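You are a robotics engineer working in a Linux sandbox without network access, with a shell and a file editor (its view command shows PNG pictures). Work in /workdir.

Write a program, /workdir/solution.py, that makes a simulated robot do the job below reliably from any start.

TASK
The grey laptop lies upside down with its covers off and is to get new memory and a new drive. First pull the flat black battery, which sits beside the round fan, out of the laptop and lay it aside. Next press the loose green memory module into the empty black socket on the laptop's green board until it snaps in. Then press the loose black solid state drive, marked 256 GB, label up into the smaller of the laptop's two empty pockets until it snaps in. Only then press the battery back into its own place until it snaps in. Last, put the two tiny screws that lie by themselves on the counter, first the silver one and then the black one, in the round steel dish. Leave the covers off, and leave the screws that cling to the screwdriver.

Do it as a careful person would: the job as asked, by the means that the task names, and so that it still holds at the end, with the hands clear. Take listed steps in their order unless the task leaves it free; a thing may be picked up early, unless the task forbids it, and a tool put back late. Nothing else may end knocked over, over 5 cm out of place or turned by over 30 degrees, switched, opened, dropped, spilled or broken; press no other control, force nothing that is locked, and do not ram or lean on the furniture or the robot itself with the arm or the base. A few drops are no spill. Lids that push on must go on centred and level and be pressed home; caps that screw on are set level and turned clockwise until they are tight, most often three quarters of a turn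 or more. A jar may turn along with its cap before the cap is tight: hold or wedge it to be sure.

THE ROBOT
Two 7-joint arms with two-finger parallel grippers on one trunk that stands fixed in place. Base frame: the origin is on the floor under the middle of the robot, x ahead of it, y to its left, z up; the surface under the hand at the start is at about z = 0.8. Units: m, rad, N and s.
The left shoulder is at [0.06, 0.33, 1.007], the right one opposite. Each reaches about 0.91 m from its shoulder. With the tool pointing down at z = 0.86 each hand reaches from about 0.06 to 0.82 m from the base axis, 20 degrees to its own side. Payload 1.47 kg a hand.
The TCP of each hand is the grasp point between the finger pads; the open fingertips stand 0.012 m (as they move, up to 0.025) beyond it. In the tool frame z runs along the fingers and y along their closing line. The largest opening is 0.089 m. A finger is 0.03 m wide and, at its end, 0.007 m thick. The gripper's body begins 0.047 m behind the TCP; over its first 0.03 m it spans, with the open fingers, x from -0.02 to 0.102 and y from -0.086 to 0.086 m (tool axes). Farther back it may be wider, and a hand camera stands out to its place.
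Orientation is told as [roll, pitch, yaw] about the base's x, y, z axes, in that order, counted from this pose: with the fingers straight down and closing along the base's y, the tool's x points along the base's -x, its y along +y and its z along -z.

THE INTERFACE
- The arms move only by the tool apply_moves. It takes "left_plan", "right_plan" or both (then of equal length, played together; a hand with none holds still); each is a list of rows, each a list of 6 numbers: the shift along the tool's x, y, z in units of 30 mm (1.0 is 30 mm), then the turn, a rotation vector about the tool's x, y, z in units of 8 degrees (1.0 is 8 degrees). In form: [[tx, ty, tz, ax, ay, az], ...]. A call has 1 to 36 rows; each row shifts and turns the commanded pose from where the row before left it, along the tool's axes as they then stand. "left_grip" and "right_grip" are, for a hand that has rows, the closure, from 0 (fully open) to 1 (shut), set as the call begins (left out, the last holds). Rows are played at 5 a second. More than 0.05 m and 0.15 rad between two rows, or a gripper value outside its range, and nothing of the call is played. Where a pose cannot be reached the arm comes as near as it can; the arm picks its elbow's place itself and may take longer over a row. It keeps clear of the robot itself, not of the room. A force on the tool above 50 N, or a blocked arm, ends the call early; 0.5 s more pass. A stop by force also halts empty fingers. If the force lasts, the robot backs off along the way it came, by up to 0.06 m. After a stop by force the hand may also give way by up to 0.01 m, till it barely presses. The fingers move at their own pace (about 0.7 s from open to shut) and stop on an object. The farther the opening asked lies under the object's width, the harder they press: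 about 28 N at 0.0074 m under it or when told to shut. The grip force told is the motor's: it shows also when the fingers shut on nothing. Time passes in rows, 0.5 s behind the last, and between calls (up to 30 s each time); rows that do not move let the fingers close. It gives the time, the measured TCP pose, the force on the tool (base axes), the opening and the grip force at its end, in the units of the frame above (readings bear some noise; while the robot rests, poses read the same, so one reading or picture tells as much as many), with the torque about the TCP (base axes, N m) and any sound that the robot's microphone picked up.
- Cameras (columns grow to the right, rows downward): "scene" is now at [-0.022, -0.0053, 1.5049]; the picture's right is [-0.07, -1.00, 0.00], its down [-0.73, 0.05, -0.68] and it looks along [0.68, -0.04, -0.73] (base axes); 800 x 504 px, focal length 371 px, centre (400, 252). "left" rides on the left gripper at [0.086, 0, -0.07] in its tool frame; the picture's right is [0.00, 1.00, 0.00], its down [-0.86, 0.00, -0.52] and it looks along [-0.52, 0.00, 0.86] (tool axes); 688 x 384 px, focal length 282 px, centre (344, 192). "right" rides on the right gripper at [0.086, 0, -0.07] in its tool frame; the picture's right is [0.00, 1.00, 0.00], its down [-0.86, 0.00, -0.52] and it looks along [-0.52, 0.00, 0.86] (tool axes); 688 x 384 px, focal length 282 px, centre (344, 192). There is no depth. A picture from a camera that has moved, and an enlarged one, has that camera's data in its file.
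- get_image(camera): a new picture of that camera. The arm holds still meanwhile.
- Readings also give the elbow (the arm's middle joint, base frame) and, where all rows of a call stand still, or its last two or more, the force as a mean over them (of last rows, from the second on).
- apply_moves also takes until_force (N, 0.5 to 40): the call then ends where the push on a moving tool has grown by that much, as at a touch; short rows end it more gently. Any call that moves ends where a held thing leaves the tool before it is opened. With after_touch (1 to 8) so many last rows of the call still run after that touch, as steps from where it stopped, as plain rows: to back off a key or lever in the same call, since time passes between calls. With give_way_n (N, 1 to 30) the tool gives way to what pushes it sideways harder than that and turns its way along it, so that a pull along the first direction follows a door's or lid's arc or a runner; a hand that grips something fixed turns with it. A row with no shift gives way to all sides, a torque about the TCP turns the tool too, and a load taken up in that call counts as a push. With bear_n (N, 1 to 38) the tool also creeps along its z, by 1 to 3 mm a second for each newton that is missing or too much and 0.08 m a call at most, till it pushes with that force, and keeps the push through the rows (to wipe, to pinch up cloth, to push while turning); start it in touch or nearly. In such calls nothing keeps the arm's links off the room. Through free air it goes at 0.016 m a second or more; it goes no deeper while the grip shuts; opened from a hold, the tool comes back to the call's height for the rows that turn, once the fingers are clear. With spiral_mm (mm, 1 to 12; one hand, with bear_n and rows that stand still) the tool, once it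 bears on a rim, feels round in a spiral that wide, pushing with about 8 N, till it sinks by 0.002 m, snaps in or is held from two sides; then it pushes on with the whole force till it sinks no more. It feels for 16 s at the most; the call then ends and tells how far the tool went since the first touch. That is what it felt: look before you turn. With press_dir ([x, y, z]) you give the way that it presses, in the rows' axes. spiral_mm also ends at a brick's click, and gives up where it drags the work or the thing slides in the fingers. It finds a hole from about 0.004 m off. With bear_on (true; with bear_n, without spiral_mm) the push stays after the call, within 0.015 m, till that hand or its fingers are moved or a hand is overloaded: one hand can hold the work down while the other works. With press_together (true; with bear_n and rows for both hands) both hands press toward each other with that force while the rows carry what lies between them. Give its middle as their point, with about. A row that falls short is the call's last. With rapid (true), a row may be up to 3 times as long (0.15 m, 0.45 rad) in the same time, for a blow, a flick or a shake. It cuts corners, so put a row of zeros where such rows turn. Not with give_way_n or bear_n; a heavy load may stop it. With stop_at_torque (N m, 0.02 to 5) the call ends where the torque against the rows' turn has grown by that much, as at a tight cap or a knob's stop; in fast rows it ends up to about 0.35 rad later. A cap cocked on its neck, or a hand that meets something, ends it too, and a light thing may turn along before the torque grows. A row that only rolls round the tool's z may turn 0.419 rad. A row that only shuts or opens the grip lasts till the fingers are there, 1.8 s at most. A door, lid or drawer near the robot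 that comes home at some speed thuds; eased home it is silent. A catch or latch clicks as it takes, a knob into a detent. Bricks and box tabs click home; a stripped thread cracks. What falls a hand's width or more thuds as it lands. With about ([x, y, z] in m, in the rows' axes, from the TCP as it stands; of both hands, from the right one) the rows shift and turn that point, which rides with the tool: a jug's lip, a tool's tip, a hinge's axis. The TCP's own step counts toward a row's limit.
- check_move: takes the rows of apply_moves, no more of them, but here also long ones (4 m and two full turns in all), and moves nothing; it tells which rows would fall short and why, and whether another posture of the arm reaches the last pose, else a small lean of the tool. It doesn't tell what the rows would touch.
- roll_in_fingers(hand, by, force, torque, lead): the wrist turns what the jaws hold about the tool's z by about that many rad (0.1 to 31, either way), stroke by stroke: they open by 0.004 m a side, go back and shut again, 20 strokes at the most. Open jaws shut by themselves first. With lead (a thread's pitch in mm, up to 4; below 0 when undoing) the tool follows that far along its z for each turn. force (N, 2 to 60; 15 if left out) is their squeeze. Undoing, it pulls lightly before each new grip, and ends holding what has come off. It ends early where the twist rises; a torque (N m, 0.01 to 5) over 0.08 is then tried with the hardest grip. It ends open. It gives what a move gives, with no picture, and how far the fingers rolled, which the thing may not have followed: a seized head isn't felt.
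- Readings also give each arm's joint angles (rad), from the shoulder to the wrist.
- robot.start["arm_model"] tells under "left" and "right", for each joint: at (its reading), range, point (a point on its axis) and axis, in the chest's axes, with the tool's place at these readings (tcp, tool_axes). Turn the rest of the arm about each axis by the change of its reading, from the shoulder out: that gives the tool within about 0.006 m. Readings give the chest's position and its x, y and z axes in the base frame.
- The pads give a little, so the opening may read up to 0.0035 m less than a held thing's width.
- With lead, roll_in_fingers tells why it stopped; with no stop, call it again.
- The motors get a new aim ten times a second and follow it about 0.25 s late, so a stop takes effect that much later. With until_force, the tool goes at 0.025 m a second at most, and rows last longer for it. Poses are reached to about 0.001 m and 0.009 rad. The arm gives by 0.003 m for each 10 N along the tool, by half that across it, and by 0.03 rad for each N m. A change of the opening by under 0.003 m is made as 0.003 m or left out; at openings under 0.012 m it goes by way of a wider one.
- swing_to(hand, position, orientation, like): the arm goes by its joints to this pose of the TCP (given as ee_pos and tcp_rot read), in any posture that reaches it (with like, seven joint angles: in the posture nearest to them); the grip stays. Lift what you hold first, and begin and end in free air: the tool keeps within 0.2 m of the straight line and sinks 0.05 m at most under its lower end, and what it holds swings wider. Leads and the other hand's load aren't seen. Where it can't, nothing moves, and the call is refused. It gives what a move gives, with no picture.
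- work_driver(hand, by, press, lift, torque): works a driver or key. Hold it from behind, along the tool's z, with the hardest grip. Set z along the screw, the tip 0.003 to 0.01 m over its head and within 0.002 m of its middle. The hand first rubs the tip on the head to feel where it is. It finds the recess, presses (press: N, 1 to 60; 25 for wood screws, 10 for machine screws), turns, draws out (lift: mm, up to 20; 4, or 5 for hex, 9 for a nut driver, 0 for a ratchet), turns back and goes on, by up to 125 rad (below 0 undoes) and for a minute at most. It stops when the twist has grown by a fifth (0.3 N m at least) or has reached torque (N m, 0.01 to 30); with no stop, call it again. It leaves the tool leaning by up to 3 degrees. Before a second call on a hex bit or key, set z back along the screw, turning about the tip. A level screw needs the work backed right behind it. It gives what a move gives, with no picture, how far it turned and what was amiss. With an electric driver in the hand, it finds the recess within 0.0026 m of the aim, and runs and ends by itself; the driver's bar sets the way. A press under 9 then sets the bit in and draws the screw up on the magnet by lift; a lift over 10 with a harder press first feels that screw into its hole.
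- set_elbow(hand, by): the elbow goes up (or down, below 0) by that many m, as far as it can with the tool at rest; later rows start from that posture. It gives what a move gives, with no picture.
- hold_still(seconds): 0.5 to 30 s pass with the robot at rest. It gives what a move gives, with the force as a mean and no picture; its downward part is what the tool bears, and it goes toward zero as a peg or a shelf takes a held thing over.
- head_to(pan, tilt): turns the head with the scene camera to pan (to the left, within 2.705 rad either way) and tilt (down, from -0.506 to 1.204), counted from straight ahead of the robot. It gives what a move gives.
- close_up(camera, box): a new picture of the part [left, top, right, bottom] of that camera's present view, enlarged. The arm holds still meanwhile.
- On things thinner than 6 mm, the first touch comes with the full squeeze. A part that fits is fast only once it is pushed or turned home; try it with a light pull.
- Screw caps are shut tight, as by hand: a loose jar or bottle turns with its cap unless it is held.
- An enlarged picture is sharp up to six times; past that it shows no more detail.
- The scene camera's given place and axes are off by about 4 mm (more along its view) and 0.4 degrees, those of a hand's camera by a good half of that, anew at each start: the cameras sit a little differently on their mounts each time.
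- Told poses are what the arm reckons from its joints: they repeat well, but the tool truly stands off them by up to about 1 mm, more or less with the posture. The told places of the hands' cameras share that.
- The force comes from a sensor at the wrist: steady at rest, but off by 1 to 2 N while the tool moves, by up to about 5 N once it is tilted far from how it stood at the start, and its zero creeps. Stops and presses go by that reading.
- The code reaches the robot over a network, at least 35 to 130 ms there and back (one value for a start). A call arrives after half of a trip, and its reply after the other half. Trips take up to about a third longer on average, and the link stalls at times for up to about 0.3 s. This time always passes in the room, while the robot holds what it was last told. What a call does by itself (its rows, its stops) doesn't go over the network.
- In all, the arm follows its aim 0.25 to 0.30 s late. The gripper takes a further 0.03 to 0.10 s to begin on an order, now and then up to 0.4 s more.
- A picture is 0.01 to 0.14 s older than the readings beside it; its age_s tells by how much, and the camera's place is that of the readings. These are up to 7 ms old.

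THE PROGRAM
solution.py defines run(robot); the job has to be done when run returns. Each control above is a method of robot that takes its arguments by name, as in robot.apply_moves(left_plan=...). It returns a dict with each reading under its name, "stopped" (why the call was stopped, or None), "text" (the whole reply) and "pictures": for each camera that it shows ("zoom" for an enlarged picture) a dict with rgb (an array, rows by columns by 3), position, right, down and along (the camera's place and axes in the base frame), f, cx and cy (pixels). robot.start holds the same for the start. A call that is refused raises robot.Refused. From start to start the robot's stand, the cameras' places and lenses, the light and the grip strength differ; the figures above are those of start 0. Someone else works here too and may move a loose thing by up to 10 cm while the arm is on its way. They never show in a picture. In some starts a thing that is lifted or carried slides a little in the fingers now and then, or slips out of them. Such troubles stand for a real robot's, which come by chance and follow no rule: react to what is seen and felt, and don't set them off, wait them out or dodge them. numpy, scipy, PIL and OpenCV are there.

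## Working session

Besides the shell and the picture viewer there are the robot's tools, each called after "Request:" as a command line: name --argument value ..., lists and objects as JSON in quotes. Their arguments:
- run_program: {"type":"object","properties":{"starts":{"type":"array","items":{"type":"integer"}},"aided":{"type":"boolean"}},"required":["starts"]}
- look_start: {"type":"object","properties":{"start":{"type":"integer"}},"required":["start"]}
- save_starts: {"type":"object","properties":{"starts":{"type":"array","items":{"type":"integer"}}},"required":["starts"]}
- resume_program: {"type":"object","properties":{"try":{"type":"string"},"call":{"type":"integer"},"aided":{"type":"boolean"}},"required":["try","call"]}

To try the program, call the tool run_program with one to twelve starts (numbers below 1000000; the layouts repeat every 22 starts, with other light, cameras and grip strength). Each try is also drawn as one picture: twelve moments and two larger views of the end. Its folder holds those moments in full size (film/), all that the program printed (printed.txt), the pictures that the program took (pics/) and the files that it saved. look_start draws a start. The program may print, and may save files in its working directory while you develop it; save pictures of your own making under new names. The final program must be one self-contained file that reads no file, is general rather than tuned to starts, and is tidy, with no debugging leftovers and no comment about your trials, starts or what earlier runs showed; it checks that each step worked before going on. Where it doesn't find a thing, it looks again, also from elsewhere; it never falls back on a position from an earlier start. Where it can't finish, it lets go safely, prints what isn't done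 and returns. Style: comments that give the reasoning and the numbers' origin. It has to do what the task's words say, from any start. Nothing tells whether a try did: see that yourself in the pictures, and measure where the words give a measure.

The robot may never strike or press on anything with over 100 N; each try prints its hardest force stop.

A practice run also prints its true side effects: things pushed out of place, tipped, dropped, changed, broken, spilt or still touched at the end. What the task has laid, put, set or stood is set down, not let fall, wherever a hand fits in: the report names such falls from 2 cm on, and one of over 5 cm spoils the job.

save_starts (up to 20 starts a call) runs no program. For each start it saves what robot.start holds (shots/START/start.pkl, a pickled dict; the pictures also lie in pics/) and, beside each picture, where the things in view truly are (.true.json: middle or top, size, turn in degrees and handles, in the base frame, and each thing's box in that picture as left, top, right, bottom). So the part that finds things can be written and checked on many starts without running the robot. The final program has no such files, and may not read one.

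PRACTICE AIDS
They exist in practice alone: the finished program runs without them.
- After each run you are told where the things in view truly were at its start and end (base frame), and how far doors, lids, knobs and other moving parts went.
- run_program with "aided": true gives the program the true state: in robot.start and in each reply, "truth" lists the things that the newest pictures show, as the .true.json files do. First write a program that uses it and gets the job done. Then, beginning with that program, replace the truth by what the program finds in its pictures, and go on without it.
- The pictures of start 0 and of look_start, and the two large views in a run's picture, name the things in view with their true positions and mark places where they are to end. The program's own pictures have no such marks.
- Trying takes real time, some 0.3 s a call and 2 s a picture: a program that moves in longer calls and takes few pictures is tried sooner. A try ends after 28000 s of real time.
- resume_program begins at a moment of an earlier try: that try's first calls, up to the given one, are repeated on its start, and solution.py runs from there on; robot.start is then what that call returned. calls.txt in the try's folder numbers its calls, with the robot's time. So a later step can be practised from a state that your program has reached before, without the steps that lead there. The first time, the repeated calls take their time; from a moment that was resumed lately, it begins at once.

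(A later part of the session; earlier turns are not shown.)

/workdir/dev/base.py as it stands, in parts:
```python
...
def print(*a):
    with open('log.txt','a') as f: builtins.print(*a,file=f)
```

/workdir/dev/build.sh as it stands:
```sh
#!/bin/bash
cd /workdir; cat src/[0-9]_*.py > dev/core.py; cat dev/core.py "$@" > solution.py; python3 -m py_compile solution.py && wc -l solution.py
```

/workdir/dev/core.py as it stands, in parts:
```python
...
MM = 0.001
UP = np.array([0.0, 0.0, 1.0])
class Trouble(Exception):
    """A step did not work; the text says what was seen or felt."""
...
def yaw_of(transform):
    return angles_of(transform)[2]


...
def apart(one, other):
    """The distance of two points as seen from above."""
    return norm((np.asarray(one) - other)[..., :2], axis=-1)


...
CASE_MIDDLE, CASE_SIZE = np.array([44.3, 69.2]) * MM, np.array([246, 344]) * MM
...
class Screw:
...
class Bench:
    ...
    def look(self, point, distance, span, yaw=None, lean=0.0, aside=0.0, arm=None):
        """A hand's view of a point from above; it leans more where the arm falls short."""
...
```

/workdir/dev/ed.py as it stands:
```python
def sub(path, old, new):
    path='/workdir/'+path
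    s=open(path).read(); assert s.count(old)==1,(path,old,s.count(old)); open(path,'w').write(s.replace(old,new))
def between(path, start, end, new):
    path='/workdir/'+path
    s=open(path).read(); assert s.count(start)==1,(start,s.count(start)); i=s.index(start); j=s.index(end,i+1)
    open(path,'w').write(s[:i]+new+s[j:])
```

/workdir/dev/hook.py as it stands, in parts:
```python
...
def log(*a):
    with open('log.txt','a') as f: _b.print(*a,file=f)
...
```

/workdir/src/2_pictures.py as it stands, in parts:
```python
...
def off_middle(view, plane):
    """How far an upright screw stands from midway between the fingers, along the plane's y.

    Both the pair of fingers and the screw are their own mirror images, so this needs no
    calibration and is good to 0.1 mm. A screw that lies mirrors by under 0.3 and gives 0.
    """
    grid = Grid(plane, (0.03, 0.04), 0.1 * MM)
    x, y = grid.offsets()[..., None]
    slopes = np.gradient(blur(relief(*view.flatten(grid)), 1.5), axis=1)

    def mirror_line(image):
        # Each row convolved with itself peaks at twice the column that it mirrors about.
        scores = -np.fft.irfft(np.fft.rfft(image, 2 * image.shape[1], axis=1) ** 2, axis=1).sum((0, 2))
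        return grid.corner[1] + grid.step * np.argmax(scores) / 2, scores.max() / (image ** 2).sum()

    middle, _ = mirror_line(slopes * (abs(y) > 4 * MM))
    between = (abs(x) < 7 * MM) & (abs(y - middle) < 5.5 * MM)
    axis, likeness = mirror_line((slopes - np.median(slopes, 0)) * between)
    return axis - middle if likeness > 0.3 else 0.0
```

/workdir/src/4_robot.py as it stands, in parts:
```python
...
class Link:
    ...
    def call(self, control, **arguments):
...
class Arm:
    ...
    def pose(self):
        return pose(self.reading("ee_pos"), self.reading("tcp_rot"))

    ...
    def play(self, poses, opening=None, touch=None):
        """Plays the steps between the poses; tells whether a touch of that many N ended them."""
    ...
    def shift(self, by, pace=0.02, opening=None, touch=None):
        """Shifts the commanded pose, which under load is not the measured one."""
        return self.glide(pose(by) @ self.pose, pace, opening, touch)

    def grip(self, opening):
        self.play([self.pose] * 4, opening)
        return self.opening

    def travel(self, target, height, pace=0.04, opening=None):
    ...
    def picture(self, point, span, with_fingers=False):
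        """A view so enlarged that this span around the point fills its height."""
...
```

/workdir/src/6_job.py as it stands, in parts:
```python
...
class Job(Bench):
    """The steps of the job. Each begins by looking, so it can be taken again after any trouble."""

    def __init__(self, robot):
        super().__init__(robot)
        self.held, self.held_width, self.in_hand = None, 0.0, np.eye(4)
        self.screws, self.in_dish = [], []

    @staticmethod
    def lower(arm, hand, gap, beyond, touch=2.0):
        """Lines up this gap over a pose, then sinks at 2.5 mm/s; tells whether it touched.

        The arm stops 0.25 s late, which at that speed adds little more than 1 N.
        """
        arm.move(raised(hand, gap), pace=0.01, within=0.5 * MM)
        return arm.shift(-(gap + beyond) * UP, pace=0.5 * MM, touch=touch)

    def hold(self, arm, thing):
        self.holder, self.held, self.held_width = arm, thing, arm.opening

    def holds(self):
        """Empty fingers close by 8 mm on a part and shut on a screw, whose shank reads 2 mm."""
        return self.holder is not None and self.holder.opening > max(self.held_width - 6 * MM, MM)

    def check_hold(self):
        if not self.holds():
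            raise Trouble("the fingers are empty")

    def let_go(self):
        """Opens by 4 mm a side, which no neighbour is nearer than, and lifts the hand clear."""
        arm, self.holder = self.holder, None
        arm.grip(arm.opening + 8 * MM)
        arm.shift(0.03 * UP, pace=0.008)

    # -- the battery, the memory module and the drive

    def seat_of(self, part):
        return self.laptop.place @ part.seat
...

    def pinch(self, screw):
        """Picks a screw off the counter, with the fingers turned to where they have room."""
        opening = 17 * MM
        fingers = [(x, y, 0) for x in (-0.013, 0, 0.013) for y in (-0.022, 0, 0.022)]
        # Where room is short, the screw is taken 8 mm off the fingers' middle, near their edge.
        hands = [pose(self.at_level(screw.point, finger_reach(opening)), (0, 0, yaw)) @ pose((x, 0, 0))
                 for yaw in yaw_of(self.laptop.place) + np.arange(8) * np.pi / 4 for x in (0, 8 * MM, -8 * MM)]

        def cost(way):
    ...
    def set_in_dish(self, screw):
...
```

```bash
cd /workdir
python3 - <<'EOF'
import glob,re
for d in sorted(glob.glob('/workdir/runs/01[128]_*')):
    L=open(d+'/log.txt').read().split('\n')
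    for i,l in enumerate(L):
        if l.startswith('> set_in_dish'):
            j=i+1
            while j<len(L) and not L[j].startswith(('> screws_in','! ','> recover')): j+=1
            if j<len(L) and L[j].startswith('> screws_in'):
                k=j
                while k<len(L) and not L[k].startswith('< screws_in'): k+=1
                mv=[x for x in L[i:j] if re.match(r'  #\d+ [lr] ',x)][-3:]
                f=lambda x:re.sub(r' +',' ',re.sub(r'q7.*?\] ','',x.split('t',1)[1].split(' ',1)[1]))[:75]
                print(d[-12:],f(mv[0]),'|',f(mv[1]).split('F')[1],'|',re.sub(r'array| +','',L[k][17:]) if k<len(L) else '')
EOF
grep -n -A14 " U d" runs/021_start113/log.txt | sed -n 17,34p | cut -c1-120
```

```text
011_start104 [711.5 -55.8 844.5] [ -0.3 17.4 149.3] F [0.8, -0.1, 0.6] w 2.3 q7 0.246 U  |  [0.6, -0.4, 1.3] w 10.1 q7 0.246  | [([719.,-58.,817.]),([741.,-69.5,817.])]
011_start104 [716.2 -82.9 844.1] [ 0.1 5.9 -159.5] F [-0.9, 0.4, 1.1] w 4.4 q7 0.403 U d |  [-0.9, 0.5, 0.5] w 12.0 q7 0.403  | [([720.,-80.5,817.]),([719.5,-57.,817.]),([740.5,-69.5,817.])]
012_start105 [ 709.9 -102.2 844.5] [ 0.2 23.3 146.7] F [0.2, 0.2, 1.3] w 2.4 U ): the fo |  [-1.1, 0.2, 1.8] w 9.9  | [([719.5,-107.5,818.1])]
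012_start105 [ 726.5 -141.1 844.1] [ -0.1 2.9 -164.3] F [-0.3, 0.3, 1.5] w 4.5 U d): the |  [-0.1, 0.5, 0.4] w 12.9  | [([728.5,-141.5,818.1]),([719.,-108.,818.1])]
012_start106 [ 710.3 -102.4 844.4] [ -0.1 22.9 146. ] F [-0.1, 0.5, 0.5] w 2.3 U ): the  |  [0.3, 1.1, 0.9] w 9.5  | [([725.,-105.,817.8])]
012_start106 [ 718.4 -132.6 843.2] [ 0.3 0.3 -163.3] F [0.5, -0.5, 0.5] w 4.6 U d): the  |  [0.1, -0.3, -0.6] w 12.9  | [([718.,-132.,817.8]),([724.5,-105.5,817.8])]
012_start108 [ 711.8 -102.7 845. ] [ -0.1 22.9 146.3] F [1.4, -0.3, 1.6] w 2.5 U ): the  |  [1.4, 0.3, 1.7] w 10.7  | [([720.,-109.,817.8])]
012_start108 [ 727.2 -142.5 843.1] [ -0.2 3.3 -164.7] F [0.1, -0.1, 0.4] w 4.5 U d): the |  [0.4, -0.1, -0.5] w 12.7  | [([729.,-142.,817.8]),([720.,-108.,817.8])]
012_start109 [709.7 -99.7 844. ] [ 0.2 23.1 146.8] F [0.6, -0.3, 1.3] w 2.0 U ): the for |  [0.8, 0.0, 0.8] w 9.6  | [([719.5,-103.,817.2])]
012_start109 [ 727. -138.9 842.2] [ -0.1 3. -163.9] F [0.2, 0.4, 0.6] w 4.4 U d): the fo |  [0.4, 0.4, -0.2] w 12.0  | [([741.5,-138.5,817.2]),([719.,-104.,817.2])]
012_start110 [664.7 -54.9 842.9] [ 0.1 8.7 147.6] F [-0.2, -0.3, -0.2] w 2.0 U ): the fo |  [0.1, 0.1, 0.0] w 10.1  | [([667.5,-57.,818.])]
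012_start110 [668.4 -56.6 845.2] [ 0.2 0. -155.8] F [0.0, -0.8, 0.3] w 4.3 U d): the for |  [-0.2, -0.8, -0.8] w 12.1  | [([676.,-57.5,818.])]
018_start119 [663.7 -55.4 844.2] [ 0.2 8.7 147.4] F [0.1, -0.1, 1.8] w 1.9 U ): the forc |  [0.4, -0.3, 2.2] w 10.1  | [([667.,-56.,818.6])]
24:  #18 r n21 t30.7 [ 570.7 -241.4  827.7] [   0.4    0.1 -174.9] F [0.1, 0.0, 0.8] w 16.8 q7 -0.065 E [ 197.9 -264.  1
25-  #19 close_up {'camera': 'right', 'box': [278, 214, 400, 282]} 
26-  #20 r n1 t32.0 [ 570.7 -241.4  827.8] [   0.4    0.1 -174.9] F [0.1, 0.0, 0.6] w 16.8 q7 -0.065 E [ 197.9 -264.  12
27-  #21 r n1 t33.0 [ 570.6 -241.4  828.7] [   0.4    0.1 -174.9] F [0.1, 0.2, -0.3] w 16.8 q7 -0.063 E [ 198.  -264.9 1
28-  #22 r n1 t33.9 [ 570.4 -240.4  828.8] [   0.4    0.1 -174.9] F [0.0, 0.0, -0.1] w 16.8 q7 -0.061 E [ 197.9 -264.1 1
29-  #23 r n1 t34.8 [ 570.7 -241.3  827.7] [   0.4    0.1 -174.9] F [0.4, 0.3, 0.3] w 16.8 q7 -0.065 E [ 198.1 -263.9 12
30-  #24 r n1 t35.7 [ 570.4 -240.2  828.8] [   0.4    0.1 -174.9] F [0.3, 0.1, 0.0] w 16.8 q7 -0.061 E [ 198. -264. 1263
31-  #25 r n1 t36.5 [ 570.8 -241.6  828.9] [   0.4    0.1 -174.9] F [0.2, 0.0, 0.1] w 16.8 q7 -0.063 E [ 198.1 -265.  12
32-  #26 r n1 t37.4 [ 570.8 -241.4  828.8] [   0.4    0.1 -174.9] F [0.2, 0.0, 0.2] w 16.8 q7 -0.063 E [ 198.1 -265.  12
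33-  #27 r n1 t38.3 [ 570.3 -240.3  827.9] [   0.4    0.1 -174.9] F [0.0, -0.2, 0.3] w 16.8 q7 -0.061 E [ 198.2 -263.9 1
34-  #28 r n1 t39.2 [ 570.3 -240.3  828.6] [   0.4    0.  -174.9] F [0.2, 0.3, 0.2] w 16.8 q7 -0.061 E [ 198. -264. 1263
35-  #29 r n1 t40.1 [ 570.8 -241.5  827.8] [   0.4    0.1 -174.9] F [0.4, 0.0, 0.2] w 16.8 q7 -0.063 E [ 198.1 -264.  12
36-  #30 r n1 t41.0 [ 570.3 -240.4  829.2] [   0.4    0.1 -174.9] F [0.2, -0.1, 0.2] w 16.8 q7 -0.059 E [ 198.  -265.  1
37-  #31 r n1 t41.9 [ 570.3 -241.3  829. ] [   0.4    0.1 -174.9] F [0.0, 0.1, 0.2] w 16.8 q7 -0.063 E [ 198.  -265.  12
38-  #32 close_up {'camera': 'right', 'box': [279, 212, 399, 279]} 
--
45:  #38 r n21 t50.2 [ 570.7 -242.5  827.7] [  -0.1    0.  -174.9] F [0.2, -0.3, 0.8] w 16.8 q7 -0.075 E [ 199.1 -266.1 
46-  #39 close_up {'camera': 'right', 'box': [279, 214, 400, 282]} 
```

```bash
cd /workdir && python3 - <<'EOF'
import sys;sys.path.insert(0,'dev')
from ed import *
sub('src/2_pictures.py','A screw that lies mirrors by under 0.3 and gives 0.','A screw that lies mirrors by under 0.3 and gives None.')
sub('src/2_pictures.py','if likeness > 0.3 else 0.0','if likeness > 0.3 else None')
between('src/6_job.py','''    @staticmethod
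    def centre_on''','''    def pinch(''','''    @staticmethod
    def centre_on(arm, screw):
        """Brings an upright screw midway between the fingertips, which rest on the counter.

        A screw that stands in the mat cannot slide: a finger that met it 1 mm before the other
        would tip it and jam. The tips also rise 0.8 mm so as not to drag the mat, but they stay
        down for a screw that lies, which they would else pass over.
        """
        plane = pose(screw.point, (0, 0, yaw_of(arm.pose)))
        offset, across = off_middle(arm.picture(screw.point, 0.03, with_fingers=True), plane), plane[:3, 1]
        if offset is None:
            return
        aim = arm.tips + offset * across + 0.8 * MM * UP
        # The joints move in jerks of about 1 mm, so what is near enough grows from try to try.
        for near_enough in np.linspace(0.3, 0.7, 16) * MM:
            aside, above = (aim - arm.tips) @ across, (aim - arm.tips) @ UP
            if abs(aside) < near_enough and abs(above) < 0.7 * MM:
                return
            arm.shift(0.7 * aside * across + above * UP)
        raise Trouble("the fingers do not settle around the screw")

''')
sub('src/4_robot.py','''        self.play([self.pose] * 4, opening)
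        return self.opening
''','''        """Sets the fingers and gives their opening; a jolt halts them, so they get a second call."""
        try:
            self.play([self.pose] * 4, opening)
        except Trouble:
            self.play([self.pose] * 4, opening)
        return self.opening
''')
EOF
cat > dev/tails/pinch4.py <<'EOF'

def screws(reply): return [t for t in reply['truth'] if t['name']=='laptop screw']
def guarded(f):
    try: f();return ''
    except Trouble as t:
        t=str(t); return 'STOP'+t.split('limit at ')[1].split(' ')[0] if 'limit' in t else t[:70]
def run(robot):
    job=Job(robot);rng=np.random.default_rng(int(np.asarray(robot.start['pictures']['scene']['rgb'],np.int64).sum()))
    lap=[t for t in robot.start['truth'] if t['name']=='laptop'][0]['centre']
    off=np.array(lap)-(0.454,0.027,0.816);off[2]=0
    job.laptop.place=pose((*lap[:2],.815),(0,0,.087))@pose((*-CASE_MIDDLE,0))
    job.dish.place=pose(np.array([.69,-.07,.843])+off)
    for p in [(.431,.228,.8035),(.57,-.24,.8035)]:
        s=Screw(p+off+[*rng.normal(0,.0007,2),0],0);n0=getattr(job.link,'n',0)
        e0=guarded(lambda:job.pinch(s));n=job.link.n-n0;arm=job.holder;e1=e2='-';w=0
        if not e0:
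            w=arm.opening
            e1=guarded(lambda:[arm.shift(d*np.array([0,.1*arm.side,.02]),pace=.02) for d in (1,-1)])
            if not e1: e2=guarded(lambda:job.set_in_dish(s))
        if e0 or e1 or e2: guarded(job.recover)
        else: job.in_dish.append(s.point)
        job.look(s.point,.3,.4,arm=arm)
        t=sorted(screws(job.link.readings),key=lambda t:apart(t['centre'],s.point))
        log(f"R n{n} w{w*1e3:.1f} {e0},{e1},{e2} -> {t and ((t[0]['centre']-s.point)*1e3,t[0]['tilt'])}")
        job.holder=None
EOF
dev/build.sh dev/hook.py dev/tails/pinch4.py
```

```text
1389 solution.py
```

Request:
run_program --starts '[123,124,125,126,127,128,129,130,131,132,133,134]' --aided true

```text
start 123: the program ran to its end; ended at 96 s after 56 calls; force stops 0; side effects: none; picture: runs/022_start123/film.png
truly, at the start (base frame, m): laptop middle [0.504, 0.027, 0.816], turned -85.0 degrees; steel parts dish middle [0.74, -0.07, 0.822], turned -90.0 degrees; cross-head screwdriver middle [0.421, -0.277, 0.81], turned -91.0 degrees; eight gigabyte memory module middle [0.492, -0.252, 0.804], turned -99.0 degrees; solid state drive middle [0.54, 0.34, 0.803], turned -90.0 degrees; cooling fan middle [0.563, -0.102, 0.818], turned to -0.0 degrees (shut 0.0, open 360.0); laptop lid middle [0.503, 0.027, 0.805], turned to -0.0 degrees (shut 0.0, open 135.0); laptop battery middle [0.555, -0.011, 0.818], turned -85.0 degrees; swivel cap middle [0.419, -0.397, 0.81], turned to 0.0 degrees (shut 0.0, open 360.0)
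truly, at the end (base frame, m): laptop middle [0.504, 0.027, 0.816], turned -85.0 degrees; steel parts dish middle [0.74, -0.07, 0.822], turned -91.0 degrees; cooling fan middle [0.563, -0.102, 0.818], turned to -0.0 degrees (shut 0.0, open 360.0); laptop battery middle [0.555, -0.011, 0.818], turned -85.0 degrees; laptop lid middle [0.503, 0.027, 0.805], turned to -0.0 degrees (shut 0.0, open 135.0); eight gigabyte memory module middle [0.492, -0.252, 0.804], turned -99.0 degrees; solid state drive middle [0.54, 0.34, 0.803], turned -90.0 degrees; cross-head screwdriver middle [0.421, -0.277, 0.81], turned -91.0 degrees; cooling pad box middle [0.65, -0.27, 0.645], turned -91.0 degrees; adapter box middle [0.748, 0.055, 0.655], turned -92.0 degrees; swivel cap middle [0.419, -0.397, 0.81], turned to 0.0 degrees (shut 0.0, open 360.0); disc tray middle [1.03, -0.257, 0.805], slid to 0.0 (shut 0.0, open 0.115)
truly, parts that move: cooling fan turns from 0 (shut) to 360 (open) degrees: -0 at the start, -0 to -0 on the way, -0 at the end; laptop lid turns from 0 (shut) to 135 (open) degrees: -0 at the start, -0 to -0 on the way, -0 at the end; swivel cap turns from 0 (shut) to 360 (open) degrees: 0 at the start, 0 to 0 on the way, 0 at the end; middle left sliding door slides from 0 (shut) to 500 (open) mm: 0 at the start, 0 to 0 on the way, 0 at the end; disc tray slides from 0 (shut) to 115 (open) mm: 0 at the start, 0 to 0 on the way, 0 at the end

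start 124: the program ran to its end; ended at 101 s after 63 calls; force stops 0; side effects: none; picture: runs/022_start124/film.png
truly, at the start (base frame, m): laptop middle [0.504, -0.023, 0.816], turned -85.0 degrees; steel parts dish middle [0.74, -0.12, 0.822], turned -90.0 degrees; eight gigabyte memory module middle [0.492, -0.302, 0.804], turned -99.0 degrees; cross-head screwdriver middle [0.421, -0.327, 0.81], turned -91.0 degrees; cooling fan middle [0.563, -0.152, 0.818], turned to -0.0 degrees (shut 0.0, open 360.0); laptop lid middle [0.503, -0.023, 0.805], turned to -0.0 degrees (shut 0.0, open 135.0); laptop battery middle [0.555, -0.061, 0.818], turned -85.0 degrees; swivel cap middle [0.419, -0.447, 0.81], turned to 0.0 degrees (shut 0.0, open 360.0); solid state drive middle [0.54, 0.29, 0.803], turned -90.0 degrees; anti-slip mat middle [0.557, -0.539, 0.801], its own corners [[0.417, 0.023, 0.801], [0.399, -1.097, 0.801], [0.697, -1.101, 0.801], [0.715, 0.018, 0.801]], 100% lying open
truly, at the end (base frame, m): laptop middle [0.504, -0.023, 0.816], turned -85.0 degrees; steel parts dish middle [0.74, -0.121, 0.822], turned -89.0 degrees; cooling fan middle [0.563, -0.152, 0.818], turned to -0.0 degrees (shut 0.0, open 360.0); laptop battery middle [0.555, -0.061, 0.818], turned -85.0 degrees; laptop lid middle [0.503, -0.023, 0.805], turned to -0.0 degrees (shut 0.0, open 135.0); eight gigabyte memory module middle [0.492, -0.302, 0.804], turned -99.0 degrees; cross-head screwdriver middle [0.421, -0.327, 0.81], turned -91.0 degrees; solid state drive middle [0.54, 0.29, 0.803], turned -90.0 degrees; adapter box middle [0.748, 0.005, 0.655], turned -92.0 degrees; cooling pad box middle [0.65, -0.32, 0.645], turned -91.0 degrees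; swivel cap middle [0.419, -0.447, 0.81], turned to 0.0 degrees (shut 0.0, open 360.0); cleaning cloth middle [0.642, 0.738, 0.801], its own corners [[0.524, 0.844, 0.801], [0.534, 0.627, 0.802], [0.754, 0.636, 0.802], [0.744, 0.853, 0.802]], 100% lying open
truly, parts that move: cooling fan turns from 0 (shut) to 360 (open) degrees: -0 at the start, -0 to -0 on the way, -0 at the end; laptop lid turns from 0 (shut) to 135 (open) degrees: -0 at the start, -0 to -0 on the way, -0 at the end; swivel cap turns from 0 (shut) to 360 (open) degrees: 0 at the start, 0 to 0 on the way, 0 at the end; middle left sliding door slides from 0 (shut) to 500 (open) mm: 0 at the start, 0 to 0 on the way, 0 at the end; disc tray slides from 0 (shut) to 115 (open) mm: 0 at the start, 0 to 0 on the way, 0 at the end; kitchen scale tare button slides from 0 (shut) to 2 (open) mm: -0 at the start, -0 to -0 on the way, -0 at the end

start 125: the program ran to its end; ended at 102 s after 61 calls; force stops 0; side effects: none; picture: runs/022_start125/film.png
truly, at the start (base frame, m): laptop middle [0.454, 0.027, 0.816], turned -85.0 degrees; steel parts dish middle [0.69, -0.07, 0.822], turned -90.0 degrees; eight gigabyte memory module middle [0.442, -0.252, 0.804], turned -99.0 degrees; cooling fan middle [0.513, -0.102, 0.818], turned to -0.0 degrees (shut 0.0, open 360.0); cross-head screwdriver middle [0.371, -0.277, 0.81], turned -91.0 degrees; laptop lid middle [0.453, 0.027, 0.805], turned to -0.0 degrees (shut 0.0, open 135.0); solid state drive middle [0.49, 0.34, 0.803], turned -90.0 degrees; laptop battery middle [0.505, -0.011, 0.818], turned -85.0 degrees; swivel cap middle [0.369, -0.397, 0.81], turned to 0.0 degrees (shut 0.0, open 360.0); anti-slip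 mat middle [0.507, -0.489, 0.801], its own corners [[0.367, 0.073, 0.801], [0.349, -1.047, 0.801], [0.647, -1.051, 0.801], [0.665, 0.068, 0.801]], 100% lying open
truly, at the end (base frame, m): laptop middle [0.454, 0.027, 0.816], turned -85.0 degrees; steel parts dish middle [0.69, -0.071, 0.822], turned -90.0 degrees; cooling fan middle [0.513, -0.102, 0.818], turned to -0.0 degrees (shut 0.0, open 360.0); laptop battery middle [0.505, -0.011, 0.818], turned -85.0 degrees; laptop lid middle [0.453, 0.027, 0.805], turned to -0.0 degrees (shut 0.0, open 135.0); eight gigabyte memory module middle [0.442, -0.252, 0.804], turned -99.0 degrees; solid state drive middle [0.49, 0.34, 0.803], turned -90.0 degrees; cross-head screwdriver middle [0.371, -0.277, 0.81], turned -91.0 degrees; adapter box middle [0.65, -0.08, 0.64], turned -87.0 degrees; cooling pad box middle [0.6, -0.27, 0.645], turned -91.0 degrees; adapter box middle [0.698, 0.055, 0.655], turned -92.0 degrees; cleaning cloth middle [0.592, 0.788, 0.801], its own corners [[0.474, 0.894, 0.801], [0.484, 0.677, 0.802], [0.704, 0.686, 0.802], [0.694, 0.903, 0.802]], 100% lying open; swivel cap middle [0.369, -0.397, 0.81], turned to 0.0 degrees (shut 0.0, open 360.0); disc tray middle [0.98, -0.257, 0.805], slid to 0.0 (shut 0.0, open 0.115)
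truly, parts that move: cooling fan turns from 0 (shut) to 360 (open) degrees: -0 at the start, -0 to -0 on the way, -0 at the end; laptop lid turns from 0 (shut) to 135 (open) degrees: -0 at the start, -0 to -0 on the way, -0 at the end; swivel cap turns from 0 (shut) to 360 (open) degrees: 0 at the start, 0 to 0 on the way, 0 at the end; disc tray slides from 0 (shut) to 115 (open) mm: 0 at the start, 0 to 0 on the way, 0 at the end

start 126: the program ran to its end; ended at 92 s after 55 calls; force stops 0; side effects: none; picture: runs/022_start126/film.png
truly, at the start (base frame, m): laptop middle [0.504, 0.027, 0.816], turned -85.0 degrees; steel parts dish middle [0.74, -0.07, 0.822], turned -90.0 degrees; cooling fan middle [0.563, -0.102, 0.818], turned to -0.0 degrees (shut 0.0, open 360.0); eight gigabyte memory module middle [0.492, -0.252, 0.804], turned -99.0 degrees; cross-head screwdriver middle [0.421, -0.277, 0.81], turned -91.0 degrees; laptop battery middle [0.555, -0.011, 0.818], turned -85.0 degrees; laptop lid middle [0.503, 0.027, 0.805], turned to -0.0 degrees (shut 0.0, open 135.0); swivel cap middle [0.419, -0.397, 0.81], turned to 0.0 degrees (shut 0.0, open 360.0); solid state drive middle [0.54, 0.34, 0.803], turned -90.0 degrees; anti-slip mat middle [0.557, -0.489, 0.801], its own corners [[0.417, 0.073, 0.801], [0.399, -1.047, 0.801], [0.697, -1.051, 0.801], [0.715, 0.069, 0.801]], 100% lying open
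truly, at the end (base frame, m): laptop middle [0.504, 0.027, 0.816], turned -85.0 degrees; steel parts dish middle [0.74, -0.07, 0.822], turned -90.0 degrees; cooling fan middle [0.563, -0.102, 0.818], turned to -0.0 degrees (shut 0.0, open 360.0); laptop battery middle [0.555, -0.011, 0.818], turned -85.0 degrees; laptop lid middle [0.503, 0.027, 0.805], turned to -0.0 degrees (shut 0.0, open 135.0); eight gigabyte memory module middle [0.492, -0.252, 0.804], turned -99.0 degrees; solid state drive middle [0.54, 0.34, 0.803], turned -90.0 degrees; cross-head screwdriver middle [0.421, -0.277, 0.81], turned -91.0 degrees; cooling pad box middle [0.65, -0.27, 0.645], turned -91.0 degrees; adapter box middle [0.748, 0.055, 0.655], turned -92.0 degrees; swivel cap middle [0.419, -0.397, 0.81], turned to 0.0 degrees (shut 0.0, open 360.0); disc tray middle [1.03, -0.256, 0.805], slid to 0.0 (shut 0.0, open 0.115)
truly, parts that move: cooling fan turns from 0 (shut) to 360 (open) degrees: -0 at the start, -0 to -0 on the way, -0 at the end; laptop lid turns from 0 (shut) to 135 (open) degrees: -0 at the start, -0 to -0 on the way, -0 at the end; swivel cap turns from 0 (shut) to 360 (open) degrees: 0 at the start, 0 to 0 on the way, 0 at the end; middle left sliding door slides from 0 (shut) to 500 (open) mm: 0 at the start, 0 to 0 on the way, 0 at the end; disc tray slides from 0 (shut) to 115 (open) mm: 0 at the start, 0 to 0 on the way, 0 at the end

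start 127: the program ran to its end; ended at 92 s after 58 calls; force stops 0; side effects: none; picture: runs/022_start127/film.png
truly, at the start (base frame, m): laptop middle [0.504, -0.023, 0.816], turned -85.0 degrees; steel parts dish middle [0.74, -0.12, 0.822], turned -90.0 degrees; cross-head screwdriver middle [0.421, -0.327, 0.81], turned -91.0 degrees; eight gigabyte memory module middle [0.492, -0.302, 0.804], turned -99.0 degrees; cooling fan middle [0.563, -0.152, 0.818], turned to -0.0 degrees (shut 0.0, open 360.0); swivel cap middle [0.419, -0.447, 0.81], turned to 0.0 degrees (shut 0.0, open 360.0); laptop battery middle [0.555, -0.061, 0.818], turned -85.0 degrees; laptop lid middle [0.503, -0.023, 0.805], turned to -0.0 degrees (shut 0.0, open 135.0); solid state drive middle [0.54, 0.29, 0.803], turned -90.0 degrees
truly, at the end (base frame, m): laptop middle [0.504, -0.023, 0.816], turned -85.0 degrees; steel parts dish middle [0.74, -0.12, 0.822], turned -90.0 degrees; cooling fan middle [0.563, -0.152, 0.818], turned to -0.0 degrees (shut 0.0, open 360.0); laptop battery middle [0.555, -0.061, 0.818], turned -85.0 degrees; eject pin middle [0.448, 0.632, 0.8], turned -55.0 degrees; laptop lid middle [0.503, -0.023, 0.805], turned to -0.0 degrees (shut 0.0, open 135.0); eight gigabyte memory module middle [0.492, -0.302, 0.804], turned -99.0 degrees; cross-head screwdriver middle [0.421, -0.327, 0.81], turned -91.0 degrees; solid state drive middle [0.54, 0.29, 0.803], turned -90.0 degrees; adapter box middle [0.748, 0.005, 0.655], turned -92.0 degrees; cooling pad box middle [0.65, -0.32, 0.645], turned -91.0 degrees; cleaning cloth middle [0.642, 0.738, 0.801], its own corners [[0.524, 0.844, 0.801], [0.534, 0.627, 0.802], [0.754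, 0.636, 0.802], [0.744, 0.853, 0.802]], 100% lying open; swivel cap middle [0.419, -0.447, 0.81], turned to 0.0 degrees (shut 0.0, open 360.0)
truly, parts that move: cooling fan turns from 0 (shut) to 360 (open) degrees: -0 at the start, -0 to -0 on the way, -0 at the end; swivel cap turns from 0 (shut) to 360 (open) degrees: 0 at the start, 0 to 0 on the way, 0 at the end; laptop lid turns from 0 (shut) to 135 (open) degrees: -0 at the start, -0 to -0 on the way, -0 at the end; middle left sliding door slides from 0 (shut) to 500 (open) mm: 0 at the start, 0 to 0 on the way, 0 at the end; disc tray slides from 0 (shut) to 115 (open) mm: 0 at the start, 0 to 0 on the way, 0 at the end

start 128: the program ran to its end; ended at 106 s after 69 calls; force stops 0; side effects: none; picture: runs/022_start128/film.png
truly, at the start (base frame, m): laptop middle [0.504, -0.023, 0.816], turned -85.0 degrees; steel parts dish middle [0.74, -0.12, 0.822], turned -90.0 degrees; laptop lid middle [0.503, -0.023, 0.805], turned to -0.0 degrees (shut 0.0, open 135.0); solid state drive middle [0.54, 0.29, 0.803], turned -90.0 degrees; laptop battery middle [0.555, -0.061, 0.818], turned -85.0 degrees; cooling fan middle [0.563, -0.152, 0.818], turned to -0.0 degrees (shut 0.0, open 360.0); eight gigabyte memory module middle [0.492, -0.302, 0.804], turned -99.0 degrees; cross-head screwdriver middle [0.421, -0.327, 0.81], turned -91.0 degrees
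truly, at the end (base frame, m): laptop middle [0.504, -0.023, 0.816], turned -85.0 degrees; steel parts dish middle [0.74, -0.121, 0.822], turned -89.0 degrees; cooling fan middle [0.563, -0.152, 0.818], turned to 0.0 degrees (shut 0.0, open 360.0); laptop battery middle [0.555, -0.061, 0.818], turned -85.0 degrees; laptop lid middle [0.503, -0.023, 0.805], turned to -0.0 degrees (shut 0.0, open 135.0); eight gigabyte memory module middle [0.492, -0.302, 0.804], turned -99.0 degrees; cross-head screwdriver middle [0.421, -0.327, 0.81], turned -91.0 degrees; solid state drive middle [0.54, 0.29, 0.803], turned -90.0 degrees; adapter box middle [0.748, 0.005, 0.655], turned -92.0 degrees; cooling pad box middle [0.65, -0.32, 0.645], turned -91.0 degrees; swivel cap middle [0.419, -0.447, 0.81], turned to 0.0 degrees (shut 0.0, open 360.0); cleaning cloth middle [0.642, 0.738, 0.801], its own corners [[0.524, 0.844, 0.801], [0.534, 0.627, 0.802], [0.754, 0.636, 0.802], [0.744, 0.853, 0.802]], 100% lying open; disc tray middle [1.03, -0.307, 0.805], slid to 0.0 (shut 0.0, open 0.115)
truly, parts that move: laptop lid turns from 0 (shut) to 135 (open) degrees: -0 at the start, -0 to -0 on the way, -0 at the end; cooling fan turns from 0 (shut) to 360 (open) degrees: -0 at the start, -0 to -0 on the way, 0 at the end; swivel cap turns from 0 (shut) to 360 (open) degrees: 0 at the start, 0 to 0 on the way, 0 at the end; middle left sliding door slides from 0 (shut) to 500 (open) mm: 0 at the start, 0 to 0 on the way, 0 at the end; disc tray slides from 0 (shut) to 115 (open) mm: 0 at the start, 0 to 0 on the way, 0 at the end; kitchen scale tare button slides from 0 (shut) to 2 (open) mm: -0 at the start, -0 to -0 on the way, -0 at the end

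start 129: the program ran to its end; ended at 97 s after 57 calls; force stops 0; side effects: none; picture: runs/022_start129/film.png
truly, at the start (base frame, m): laptop middle [0.504, -0.023, 0.816], turned -85.0 degrees; steel parts dish middle [0.74, -0.12, 0.822], turned -90.0 degrees; eight gigabyte memory module middle [0.492, -0.302, 0.804], turned -99.0 degrees; cooling fan middle [0.563, -0.152, 0.818], turned to -0.0 degrees (shut 0.0, open 360.0); cross-head screwdriver middle [0.421, -0.327, 0.81], turned -91.0 degrees; laptop lid middle [0.503, -0.023, 0.805], turned to -0.0 degrees (shut 0.0, open 135.0); laptop battery middle [0.555, -0.061, 0.818], turned -85.0 degrees; solid state drive middle [0.54, 0.29, 0.803], turned -90.0 degrees; swivel cap middle [0.419, -0.447, 0.81], turned to 0.0 degrees (shut 0.0, open 360.0)
truly, at the end (base frame, m): laptop middle [0.504, -0.023, 0.816], turned -85.0 degrees; steel parts dish middle [0.74, -0.12, 0.822], turned -91.0 degrees; cooling fan middle [0.563, -0.152, 0.818], turned to -0.0 degrees (shut 0.0, open 360.0); laptop battery middle [0.555, -0.061, 0.818], turned -85.0 degrees; laptop lid middle [0.503, -0.023, 0.805], turned to -0.0 degrees (shut 0.0, open 135.0); eight gigabyte memory module middle [0.492, -0.302, 0.804], turned -99.0 degrees; cross-head screwdriver middle [0.421, -0.327, 0.81], turned -91.0 degrees; solid state drive middle [0.54, 0.29, 0.803], turned -90.0 degrees; adapter box middle [0.748, 0.005, 0.655], turned -92.0 degrees; cooling pad box middle [0.65, -0.32, 0.645], turned -91.0 degrees; cleaning cloth middle [0.642, 0.738, 0.801], its own corners [[0.524, 0.845, 0.801], [0.534, 0.627, 0.802], [0.753, 0.636, 0.802], [0.744, 0.853, 0.802]], 100% lying open;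 swivel cap middle [0.419, -0.447, 0.81], turned to 0.0 degrees (shut 0.0, open 360.0); disc tray middle [1.03, -0.306, 0.805], slid to 0.0 (shut 0.0, open 0.115)
truly, parts that move: cooling fan turns from 0 (shut) to 360 (open) degrees: -0 at the start, -0 to -0 on the way, -0 at the end; laptop lid turns from 0 (shut) to 135 (open) degrees: -0 at the start, -0 to -0 on the way, -0 at the end; swivel cap turns from 0 (shut) to 360 (open) degrees: 0 at the start, 0 to 0 on the way, 0 at the end; middle left sliding door slides from 0 (shut) to 500 (open) mm: 0 at the start, 0 to 0 on the way, 0 at the end; disc tray slides from 0 (shut) to 115 (open) mm: 0 at the start, 0 to 0 on the way, 0 at the end; kitchen scale tare button slides from 0 (shut) to 2 (open) mm: -0 at the start, -0 to -0 on the way, -0 at the end

start 130: the program ran to its end; ended at 99 s after 61 calls; force stops 0; side effects: none; picture: runs/022_start130/film.png
truly, at the start (base frame, m): laptop middle [0.504, -0.023, 0.816], turned -85.0 degrees; steel parts dish middle [0.74, -0.12, 0.822], turned -90.0 degrees; cross-head screwdriver middle [0.421, -0.327, 0.81], turned -91.0 degrees; eight gigabyte memory module middle [0.492, -0.302, 0.804], turned -99.0 degrees; cooling fan middle [0.563, -0.152, 0.818], turned to -0.0 degrees (shut 0.0, open 360.0); swivel cap middle [0.419, -0.447, 0.81], turned to 0.0 degrees (shut 0.0, open 360.0); laptop battery middle [0.555, -0.061, 0.818], turned -85.0 degrees; laptop lid middle [0.503, -0.023, 0.805], turned to -0.0 degrees (shut 0.0, open 135.0); solid state drive middle [0.54, 0.29, 0.803], turned -90.0 degrees; anti-slip mat middle [0.557, -0.539, 0.801], its own corners [[0.417, 0.023, 0.801], [0.399, -1.097, 0.801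], [0.697, -1.101, 0.801], [0.715, 0.018, 0.801]], 100% lying open
truly, at the end (base frame, m): laptop middle [0.504, -0.023, 0.816], turned -85.0 degrees; steel parts dish middle [0.74, -0.121, 0.822], turned -90.0 degrees; cooling fan middle [0.563, -0.152, 0.818], turned to 0.0 degrees (shut 0.0, open 360.0); laptop battery middle [0.555, -0.061, 0.818], turned -85.0 degrees; eject pin middle [0.448, 0.632, 0.8], turned -55.0 degrees; laptop lid middle [0.503, -0.023, 0.805], turned to -0.0 degrees (shut 0.0, open 135.0); eight gigabyte memory module middle [0.492, -0.302, 0.804], turned -99.0 degrees; cross-head screwdriver middle [0.421, -0.327, 0.81], turned -91.0 degrees; solid state drive middle [0.54, 0.29, 0.803], turned -90.0 degrees; adapter box middle [0.748, 0.005, 0.655], turned -92.0 degrees; cooling pad box middle [0.65, -0.32, 0.645], turned -91.0 degrees; cleaning cloth middle [0.642, 0.738, 0.801], its own corners [[0.524, 0.844, 0.801], [0.534, 0.627, 0.802], [0.754, 0.636, 0.802], [0.744, 0.853, 0.802]], 100% lying open; swivel cap middle [0.419, -0.447, 0.81], turned to 0.0 degrees (shut 0.0, open 360.0)
truly, parts that move: cooling fan turns from 0 (shut) to 360 (open) degrees: -0 at the start, -0 to -0 on the way, 0 at the end; swivel cap turns from 0 (shut) to 360 (open) degrees: 0 at the start, 0 to 0 on the way, 0 at the end; laptop lid turns from 0 (shut) to 135 (open) degrees: -0 at the start, -0 to -0 on the way, -0 at the end; middle left sliding door slides from 0 (shut) to 500 (open) mm: 0 at the start, 0 to 0 on the way, 0 at the end; disc tray slides from 0 (shut) to 115 (open) mm: 0 at the start, 0 to 0 on the way, 0 at the end; kitchen scale tare button slides from 0 (shut) to 2 (open) mm: -0 at the start, -0 to -0 on the way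, -0 at the end

start 131: the program ran to its end; ended at 88 s after 56 calls; force stops 0; side effects: none; picture: runs/022_start131/film.png
truly, at the start (base frame, m): laptop middle [0.504, -0.023, 0.816], turned -85.0 degrees; steel parts dish middle [0.74, -0.12, 0.822], turned -90.0 degrees; cooling fan middle [0.563, -0.152, 0.818], turned to -0.0 degrees (shut 0.0, open 360.0); laptop lid middle [0.503, -0.023, 0.805], turned to -0.0 degrees (shut 0.0, open 135.0); laptop battery middle [0.555, -0.061, 0.818], turned -85.0 degrees; eight gigabyte memory module middle [0.492, -0.302, 0.804], turned -99.0 degrees; cross-head screwdriver middle [0.421, -0.327, 0.81], turned -91.0 degrees; solid state drive middle [0.54, 0.29, 0.803], turned -90.0 degrees; swivel cap middle [0.419, -0.447, 0.81], turned to 0.0 degrees (shut 0.0, open 360.0)
truly, at the end (base frame, m): laptop middle [0.504, -0.023, 0.816], turned -85.0 degrees; steel parts dish middle [0.74, -0.12, 0.822], turned -90.0 degrees; cooling fan middle [0.563, -0.152, 0.818], turned to -0.0 degrees (shut 0.0, open 360.0); laptop battery middle [0.555, -0.061, 0.818], turned -85.0 degrees; eject pin middle [0.448, 0.632, 0.8], turned -55.0 degrees; laptop lid middle [0.503, -0.023, 0.805], turned to -0.0 degrees (shut 0.0, open 135.0); eight gigabyte memory module middle [0.492, -0.302, 0.804], turned -99.0 degrees; cross-head screwdriver middle [0.421, -0.327, 0.81], turned -91.0 degrees; solid state drive middle [0.54, 0.29, 0.803], turned -90.0 degrees; adapter box middle [0.748, 0.005, 0.655], turned -92.0 degrees; cooling pad box middle [0.65, -0.32, 0.645], turned -91.0 degrees; cleaning cloth middle [0.642, 0.738, 0.801], its own corners [[0.524, 0.844, 0.801], [0.534, 0.627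, 0.802], [0.754, 0.636, 0.802], [0.744, 0.853, 0.802]], 100% lying open; swivel cap middle [0.419, -0.447, 0.81], turned to 0.0 degrees (shut 0.0, open 360.0); disc tray middle [1.03, -0.307, 0.805], slid to 0.0 (shut 0.0, open 0.115)
truly, parts that move: cooling fan turns from 0 (shut) to 360 (open) degrees: -0 at the start, -0 to -0 on the way, -0 at the end; laptop lid turns from 0 (shut) to 135 (open) degrees: -0 at the start, -0 to -0 on the way, -0 at the end; swivel cap turns from 0 (shut) to 360 (open) degrees: 0 at the start, 0 to 0 on the way, 0 at the end; middle left sliding door slides from 0 (shut) to 500 (open) mm: 0 at the start, 0 to 0 on the way, 0 at the end; disc tray slides from 0 (shut) to 115 (open) mm: 0 at the start, 0 to 0 on the way, 0 at the end

start 132: the program ran to its end; ended at 98 s after 58 calls; force stops 0; side effects: none; picture: runs/022_start132/film.png
truly, at the start (base frame, m): laptop middle [0.454, 0.027, 0.816], turned -85.0 degrees; steel parts dish middle [0.69, -0.07, 0.822], turned -90.0 degrees; eight gigabyte memory module middle [0.442, -0.252, 0.804], turned -99.0 degrees; cooling fan middle [0.513, -0.102, 0.818], turned to -0.0 degrees (shut 0.0, open 360.0); cross-head screwdriver middle [0.371, -0.277, 0.81], turned -91.0 degrees; laptop battery middle [0.505, -0.011, 0.818], turned -85.0 degrees; swivel cap middle [0.369, -0.397, 0.81], turned to 0.0 degrees (shut 0.0, open 360.0); laptop lid middle [0.453, 0.027, 0.805], turned to -0.0 degrees (shut 0.0, open 135.0); solid state drive middle [0.49, 0.34, 0.803], turned -90.0 degrees; anti-slip mat middle [0.507, -0.489, 0.801], its own corners [[0.367, 0.073, 0.801], [0.349, -1.047, 0.801], [0.647, -1.051, 0.801], [0.665, 0.068, 0.801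]], 100% lying open
truly, at the end (base frame, m): laptop middle [0.454, 0.027, 0.816], turned -85.0 degrees; steel parts dish middle [0.69, -0.071, 0.822], turned -90.0 degrees; cooling fan middle [0.513, -0.102, 0.818], turned to -0.0 degrees (shut 0.0, open 360.0); laptop battery middle [0.505, -0.011, 0.818], turned -85.0 degrees; laptop lid middle [0.453, 0.027, 0.805], turned to -0.0 degrees (shut 0.0, open 135.0); eight gigabyte memory module middle [0.442, -0.252, 0.804], turned -99.0 degrees; solid state drive middle [0.49, 0.34, 0.803], turned -90.0 degrees; cross-head screwdriver middle [0.371, -0.277, 0.81], turned -91.0 degrees; cooling pad box middle [0.6, -0.27, 0.645], turned -91.0 degrees; adapter box middle [0.698, 0.055, 0.655], turned -92.0 degrees; cleaning cloth middle [0.592, 0.788, 0.801], its own corners [[0.474, 0.894, 0.801], [0.484, 0.677, 0.802], [0.704, 0.686, 0.802], [0.694, 0.903, 0.802]], 100% lying open; swivel cap middle [0.369, -0.397, 0.81], turned to 0.0 degrees (shut 0.0, open 360.0); disc tray middle [0.98, -0.257, 0.805], slid to 0.0 (shut 0.0, open 0.115)
truly, parts that move: cooling fan turns from 0 (shut) to 360 (open) degrees: -0 at the start, -0 to -0 on the way, -0 at the end; swivel cap turns from 0 (shut) to 360 (open) degrees: 0 at the start, 0 to 0 on the way, 0 at the end; laptop lid turns from 0 (shut) to 135 (open) degrees: -0 at the start, -0 to -0 on the way, -0 at the end; middle left sliding door slides from 0 (shut) to 500 (open) mm: 0 at the start, 0 to 0 on the way, 0 at the end; disc tray slides from 0 (shut) to 115 (open) mm: 0 at the start, 0 to 0 on the way, 0 at the end

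start 133: the program ran to its end; ended at 89 s after 50 calls; force stops 0; side effects: none; picture: runs/022_start133/film.png
truly, at the start (base frame, m): laptop middle [0.504, 0.027, 0.816], turned -85.0 degrees; steel parts dish middle [0.74, -0.07, 0.822], turned -90.0 degrees; cross-head screwdriver middle [0.421, -0.277, 0.81], turned -91.0 degrees; eight gigabyte memory module middle [0.492, -0.252, 0.804], turned -99.0 degrees; cooling fan middle [0.563, -0.102, 0.818], turned to -0.0 degrees (shut 0.0, open 360.0); swivel cap middle [0.419, -0.397, 0.81], turned to 0.0 degrees (shut 0.0, open 360.0); laptop battery middle [0.555, -0.011, 0.818], turned -85.0 degrees; laptop lid middle [0.503, 0.027, 0.805], turned to -0.0 degrees (shut 0.0, open 135.0); solid state drive middle [0.54, 0.34, 0.803], turned -90.0 degrees
truly, at the end (base frame, m): laptop middle [0.504, 0.027, 0.816], turned -85.0 degrees; steel parts dish middle [0.74, -0.07, 0.822], turned -90.0 degrees; cooling fan middle [0.563, -0.102, 0.818], turned to -0.0 degrees (shut 0.0, open 360.0); laptop battery middle [0.555, -0.011, 0.818], turned -85.0 degrees; eject pin middle [0.448, 0.682, 0.8], turned -55.0 degrees; laptop lid middle [0.503, 0.027, 0.805], turned to -0.0 degrees (shut 0.0, open 135.0); eight gigabyte memory module middle [0.492, -0.252, 0.804], turned -99.0 degrees; solid state drive middle [0.54, 0.34, 0.803], turned -90.0 degrees; cross-head screwdriver middle [0.421, -0.277, 0.81], turned -91.0 degrees; cooling pad box middle [0.65, -0.27, 0.645], turned -91.0 degrees; adapter box middle [0.748, 0.055, 0.655], turned -92.0 degrees; swivel cap middle [0.419, -0.397, 0.81], turned to 0.0 degrees (shut 0.0, open 360.0); disc tray middle [1.03, -0.256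, 0.805], slid to 0.0 (shut 0.0, open 0.115)
truly, parts that move: cooling fan turns from 0 (shut) to 360 (open) degrees: -0 at the start, -0 to -0 on the way, -0 at the end; swivel cap turns from 0 (shut) to 360 (open) degrees: 0 at the start, 0 to 0 on the way, 0 at the end; laptop lid turns from 0 (shut) to 135 (open) degrees: -0 at the start, -0 to -0 on the way, -0 at the end; middle left sliding door slides from 0 (shut) to 500 (open) mm: 0 at the start, 0 to 0 on the way, 0 at the end; disc tray slides from 0 (shut) to 115 (open) mm: 0 at the start, 0 to 0 on the way, 0 at the end

start 134: the program ran to its end; ended at 91 s after 53 calls; force stops 0; side effects: none; picture: runs/022_start134/film.png
truly, at the start (base frame, m): laptop middle [0.504, -0.023, 0.816], turned -85.0 degrees; steel parts dish middle [0.74, -0.12, 0.822], turned -90.0 degrees; laptop lid middle [0.503, -0.023, 0.805], turned to -0.0 degrees (shut 0.0, open 135.0); cross-head screwdriver middle [0.421, -0.327, 0.81], turned -91.0 degrees; eight gigabyte memory module middle [0.492, -0.302, 0.804], turned -99.0 degrees; cooling fan middle [0.563, -0.152, 0.818], turned to -0.0 degrees (shut 0.0, open 360.0); laptop battery middle [0.555, -0.061, 0.818], turned -85.0 degrees; solid state drive middle [0.54, 0.29, 0.803], turned -90.0 degrees; swivel cap middle [0.419, -0.447, 0.81], turned to 0.0 degrees (shut 0.0, open 360.0)
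truly, at the end (base frame, m): laptop middle [0.504, -0.023, 0.816], turned -85.0 degrees; steel parts dish middle [0.74, -0.12, 0.822], turned -91.0 degrees; cooling fan middle [0.563, -0.152, 0.818], turned to -0.0 degrees (shut 0.0, open 360.0); laptop battery middle [0.555, -0.061, 0.818], turned -85.0 degrees; laptop lid middle [0.503, -0.023, 0.805], turned to -0.0 degrees (shut 0.0, open 135.0); eight gigabyte memory module middle [0.492, -0.302, 0.804], turned -99.0 degrees; cross-head screwdriver middle [0.421, -0.327, 0.81], turned -91.0 degrees; solid state drive middle [0.54, 0.29, 0.803], turned -90.0 degrees; adapter box middle [0.748, 0.005, 0.655], turned -92.0 degrees; cooling pad box middle [0.65, -0.32, 0.645], turned -91.0 degrees; cleaning cloth middle [0.642, 0.738, 0.801], its own corners [[0.524, 0.844, 0.801], [0.534, 0.627, 0.802], [0.754, 0.636, 0.802], [0.744, 0.853, 0.802]], 100% lying open; swivel cap middle [0.419, -0.447, 0.81], turned to 0.0 degrees (shut 0.0, open 360.0)
truly, parts that move: laptop lid turns from 0 (shut) to 135 (open) degrees: -0 at the start, -0 to -0 on the way, -0 at the end; cooling fan turns from 0 (shut) to 360 (open) degrees: -0 at the start, -0 to -0 on the way, -0 at the end; swivel cap turns from 0 (shut) to 360 (open) degrees: 0 at the start, 0 to 0 on the way, 0 at the end; middle left sliding door slides from 0 (shut) to 500 (open) mm: 0 at the start, 0 to 0 on the way, 0 at the end; disc tray slides from 0 (shut) to 115 (open) mm: 0 at the start, 0 to 0 on the way, 0 at the end
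```

```bash
cd /workdir; for d in runs/022_*; do grep -h "^R " $d/log.txt | sed "s/^/${d: -3} /"; grep "limit" $d/log.txt | cut -c1-200; done
```

```text
123 R n12 w2.4 ,, -> []
123 R n11 w4.6 ,, -> []
124 R n17 w2.4 ,, -> []
124 R n16 w4.3 ,, -> []
125 R n9 w2.4 ,, -> []
125 R n12 w4.3 ,, -> []
126 R n12 w2.4 ,, -> []
126 R n13 w4.4 ,, -> []
127 R n13 w2.4 ,, -> []
127 R n16 w4.4 ,, -> []
128 R n9 w2.4 ,, -> []
128 R n19 w4.4 ,, -> []
129 R n12 w2.4 ,, -> []
129 R n12 w4.6 ,, -> []
130 R n11 w2.3 ,, -> []
130 R n9 w4.4 ,, -> []
131 R n12 w2.4 ,, -> []
131 R n12 w4.4 ,, -> []
132 R n10 w2.4 ,, -> (array([ -97.6, -182.5,  -15.9]), 0)
132 R n14 w4.4 ,, -> []
133 R n12 w2.3 ,, -> []
133 R n10 w4.3 ,, -> []
134 R n12 w2.5 ,, -> []
134 R n11 w4.4 ,, -> []
```

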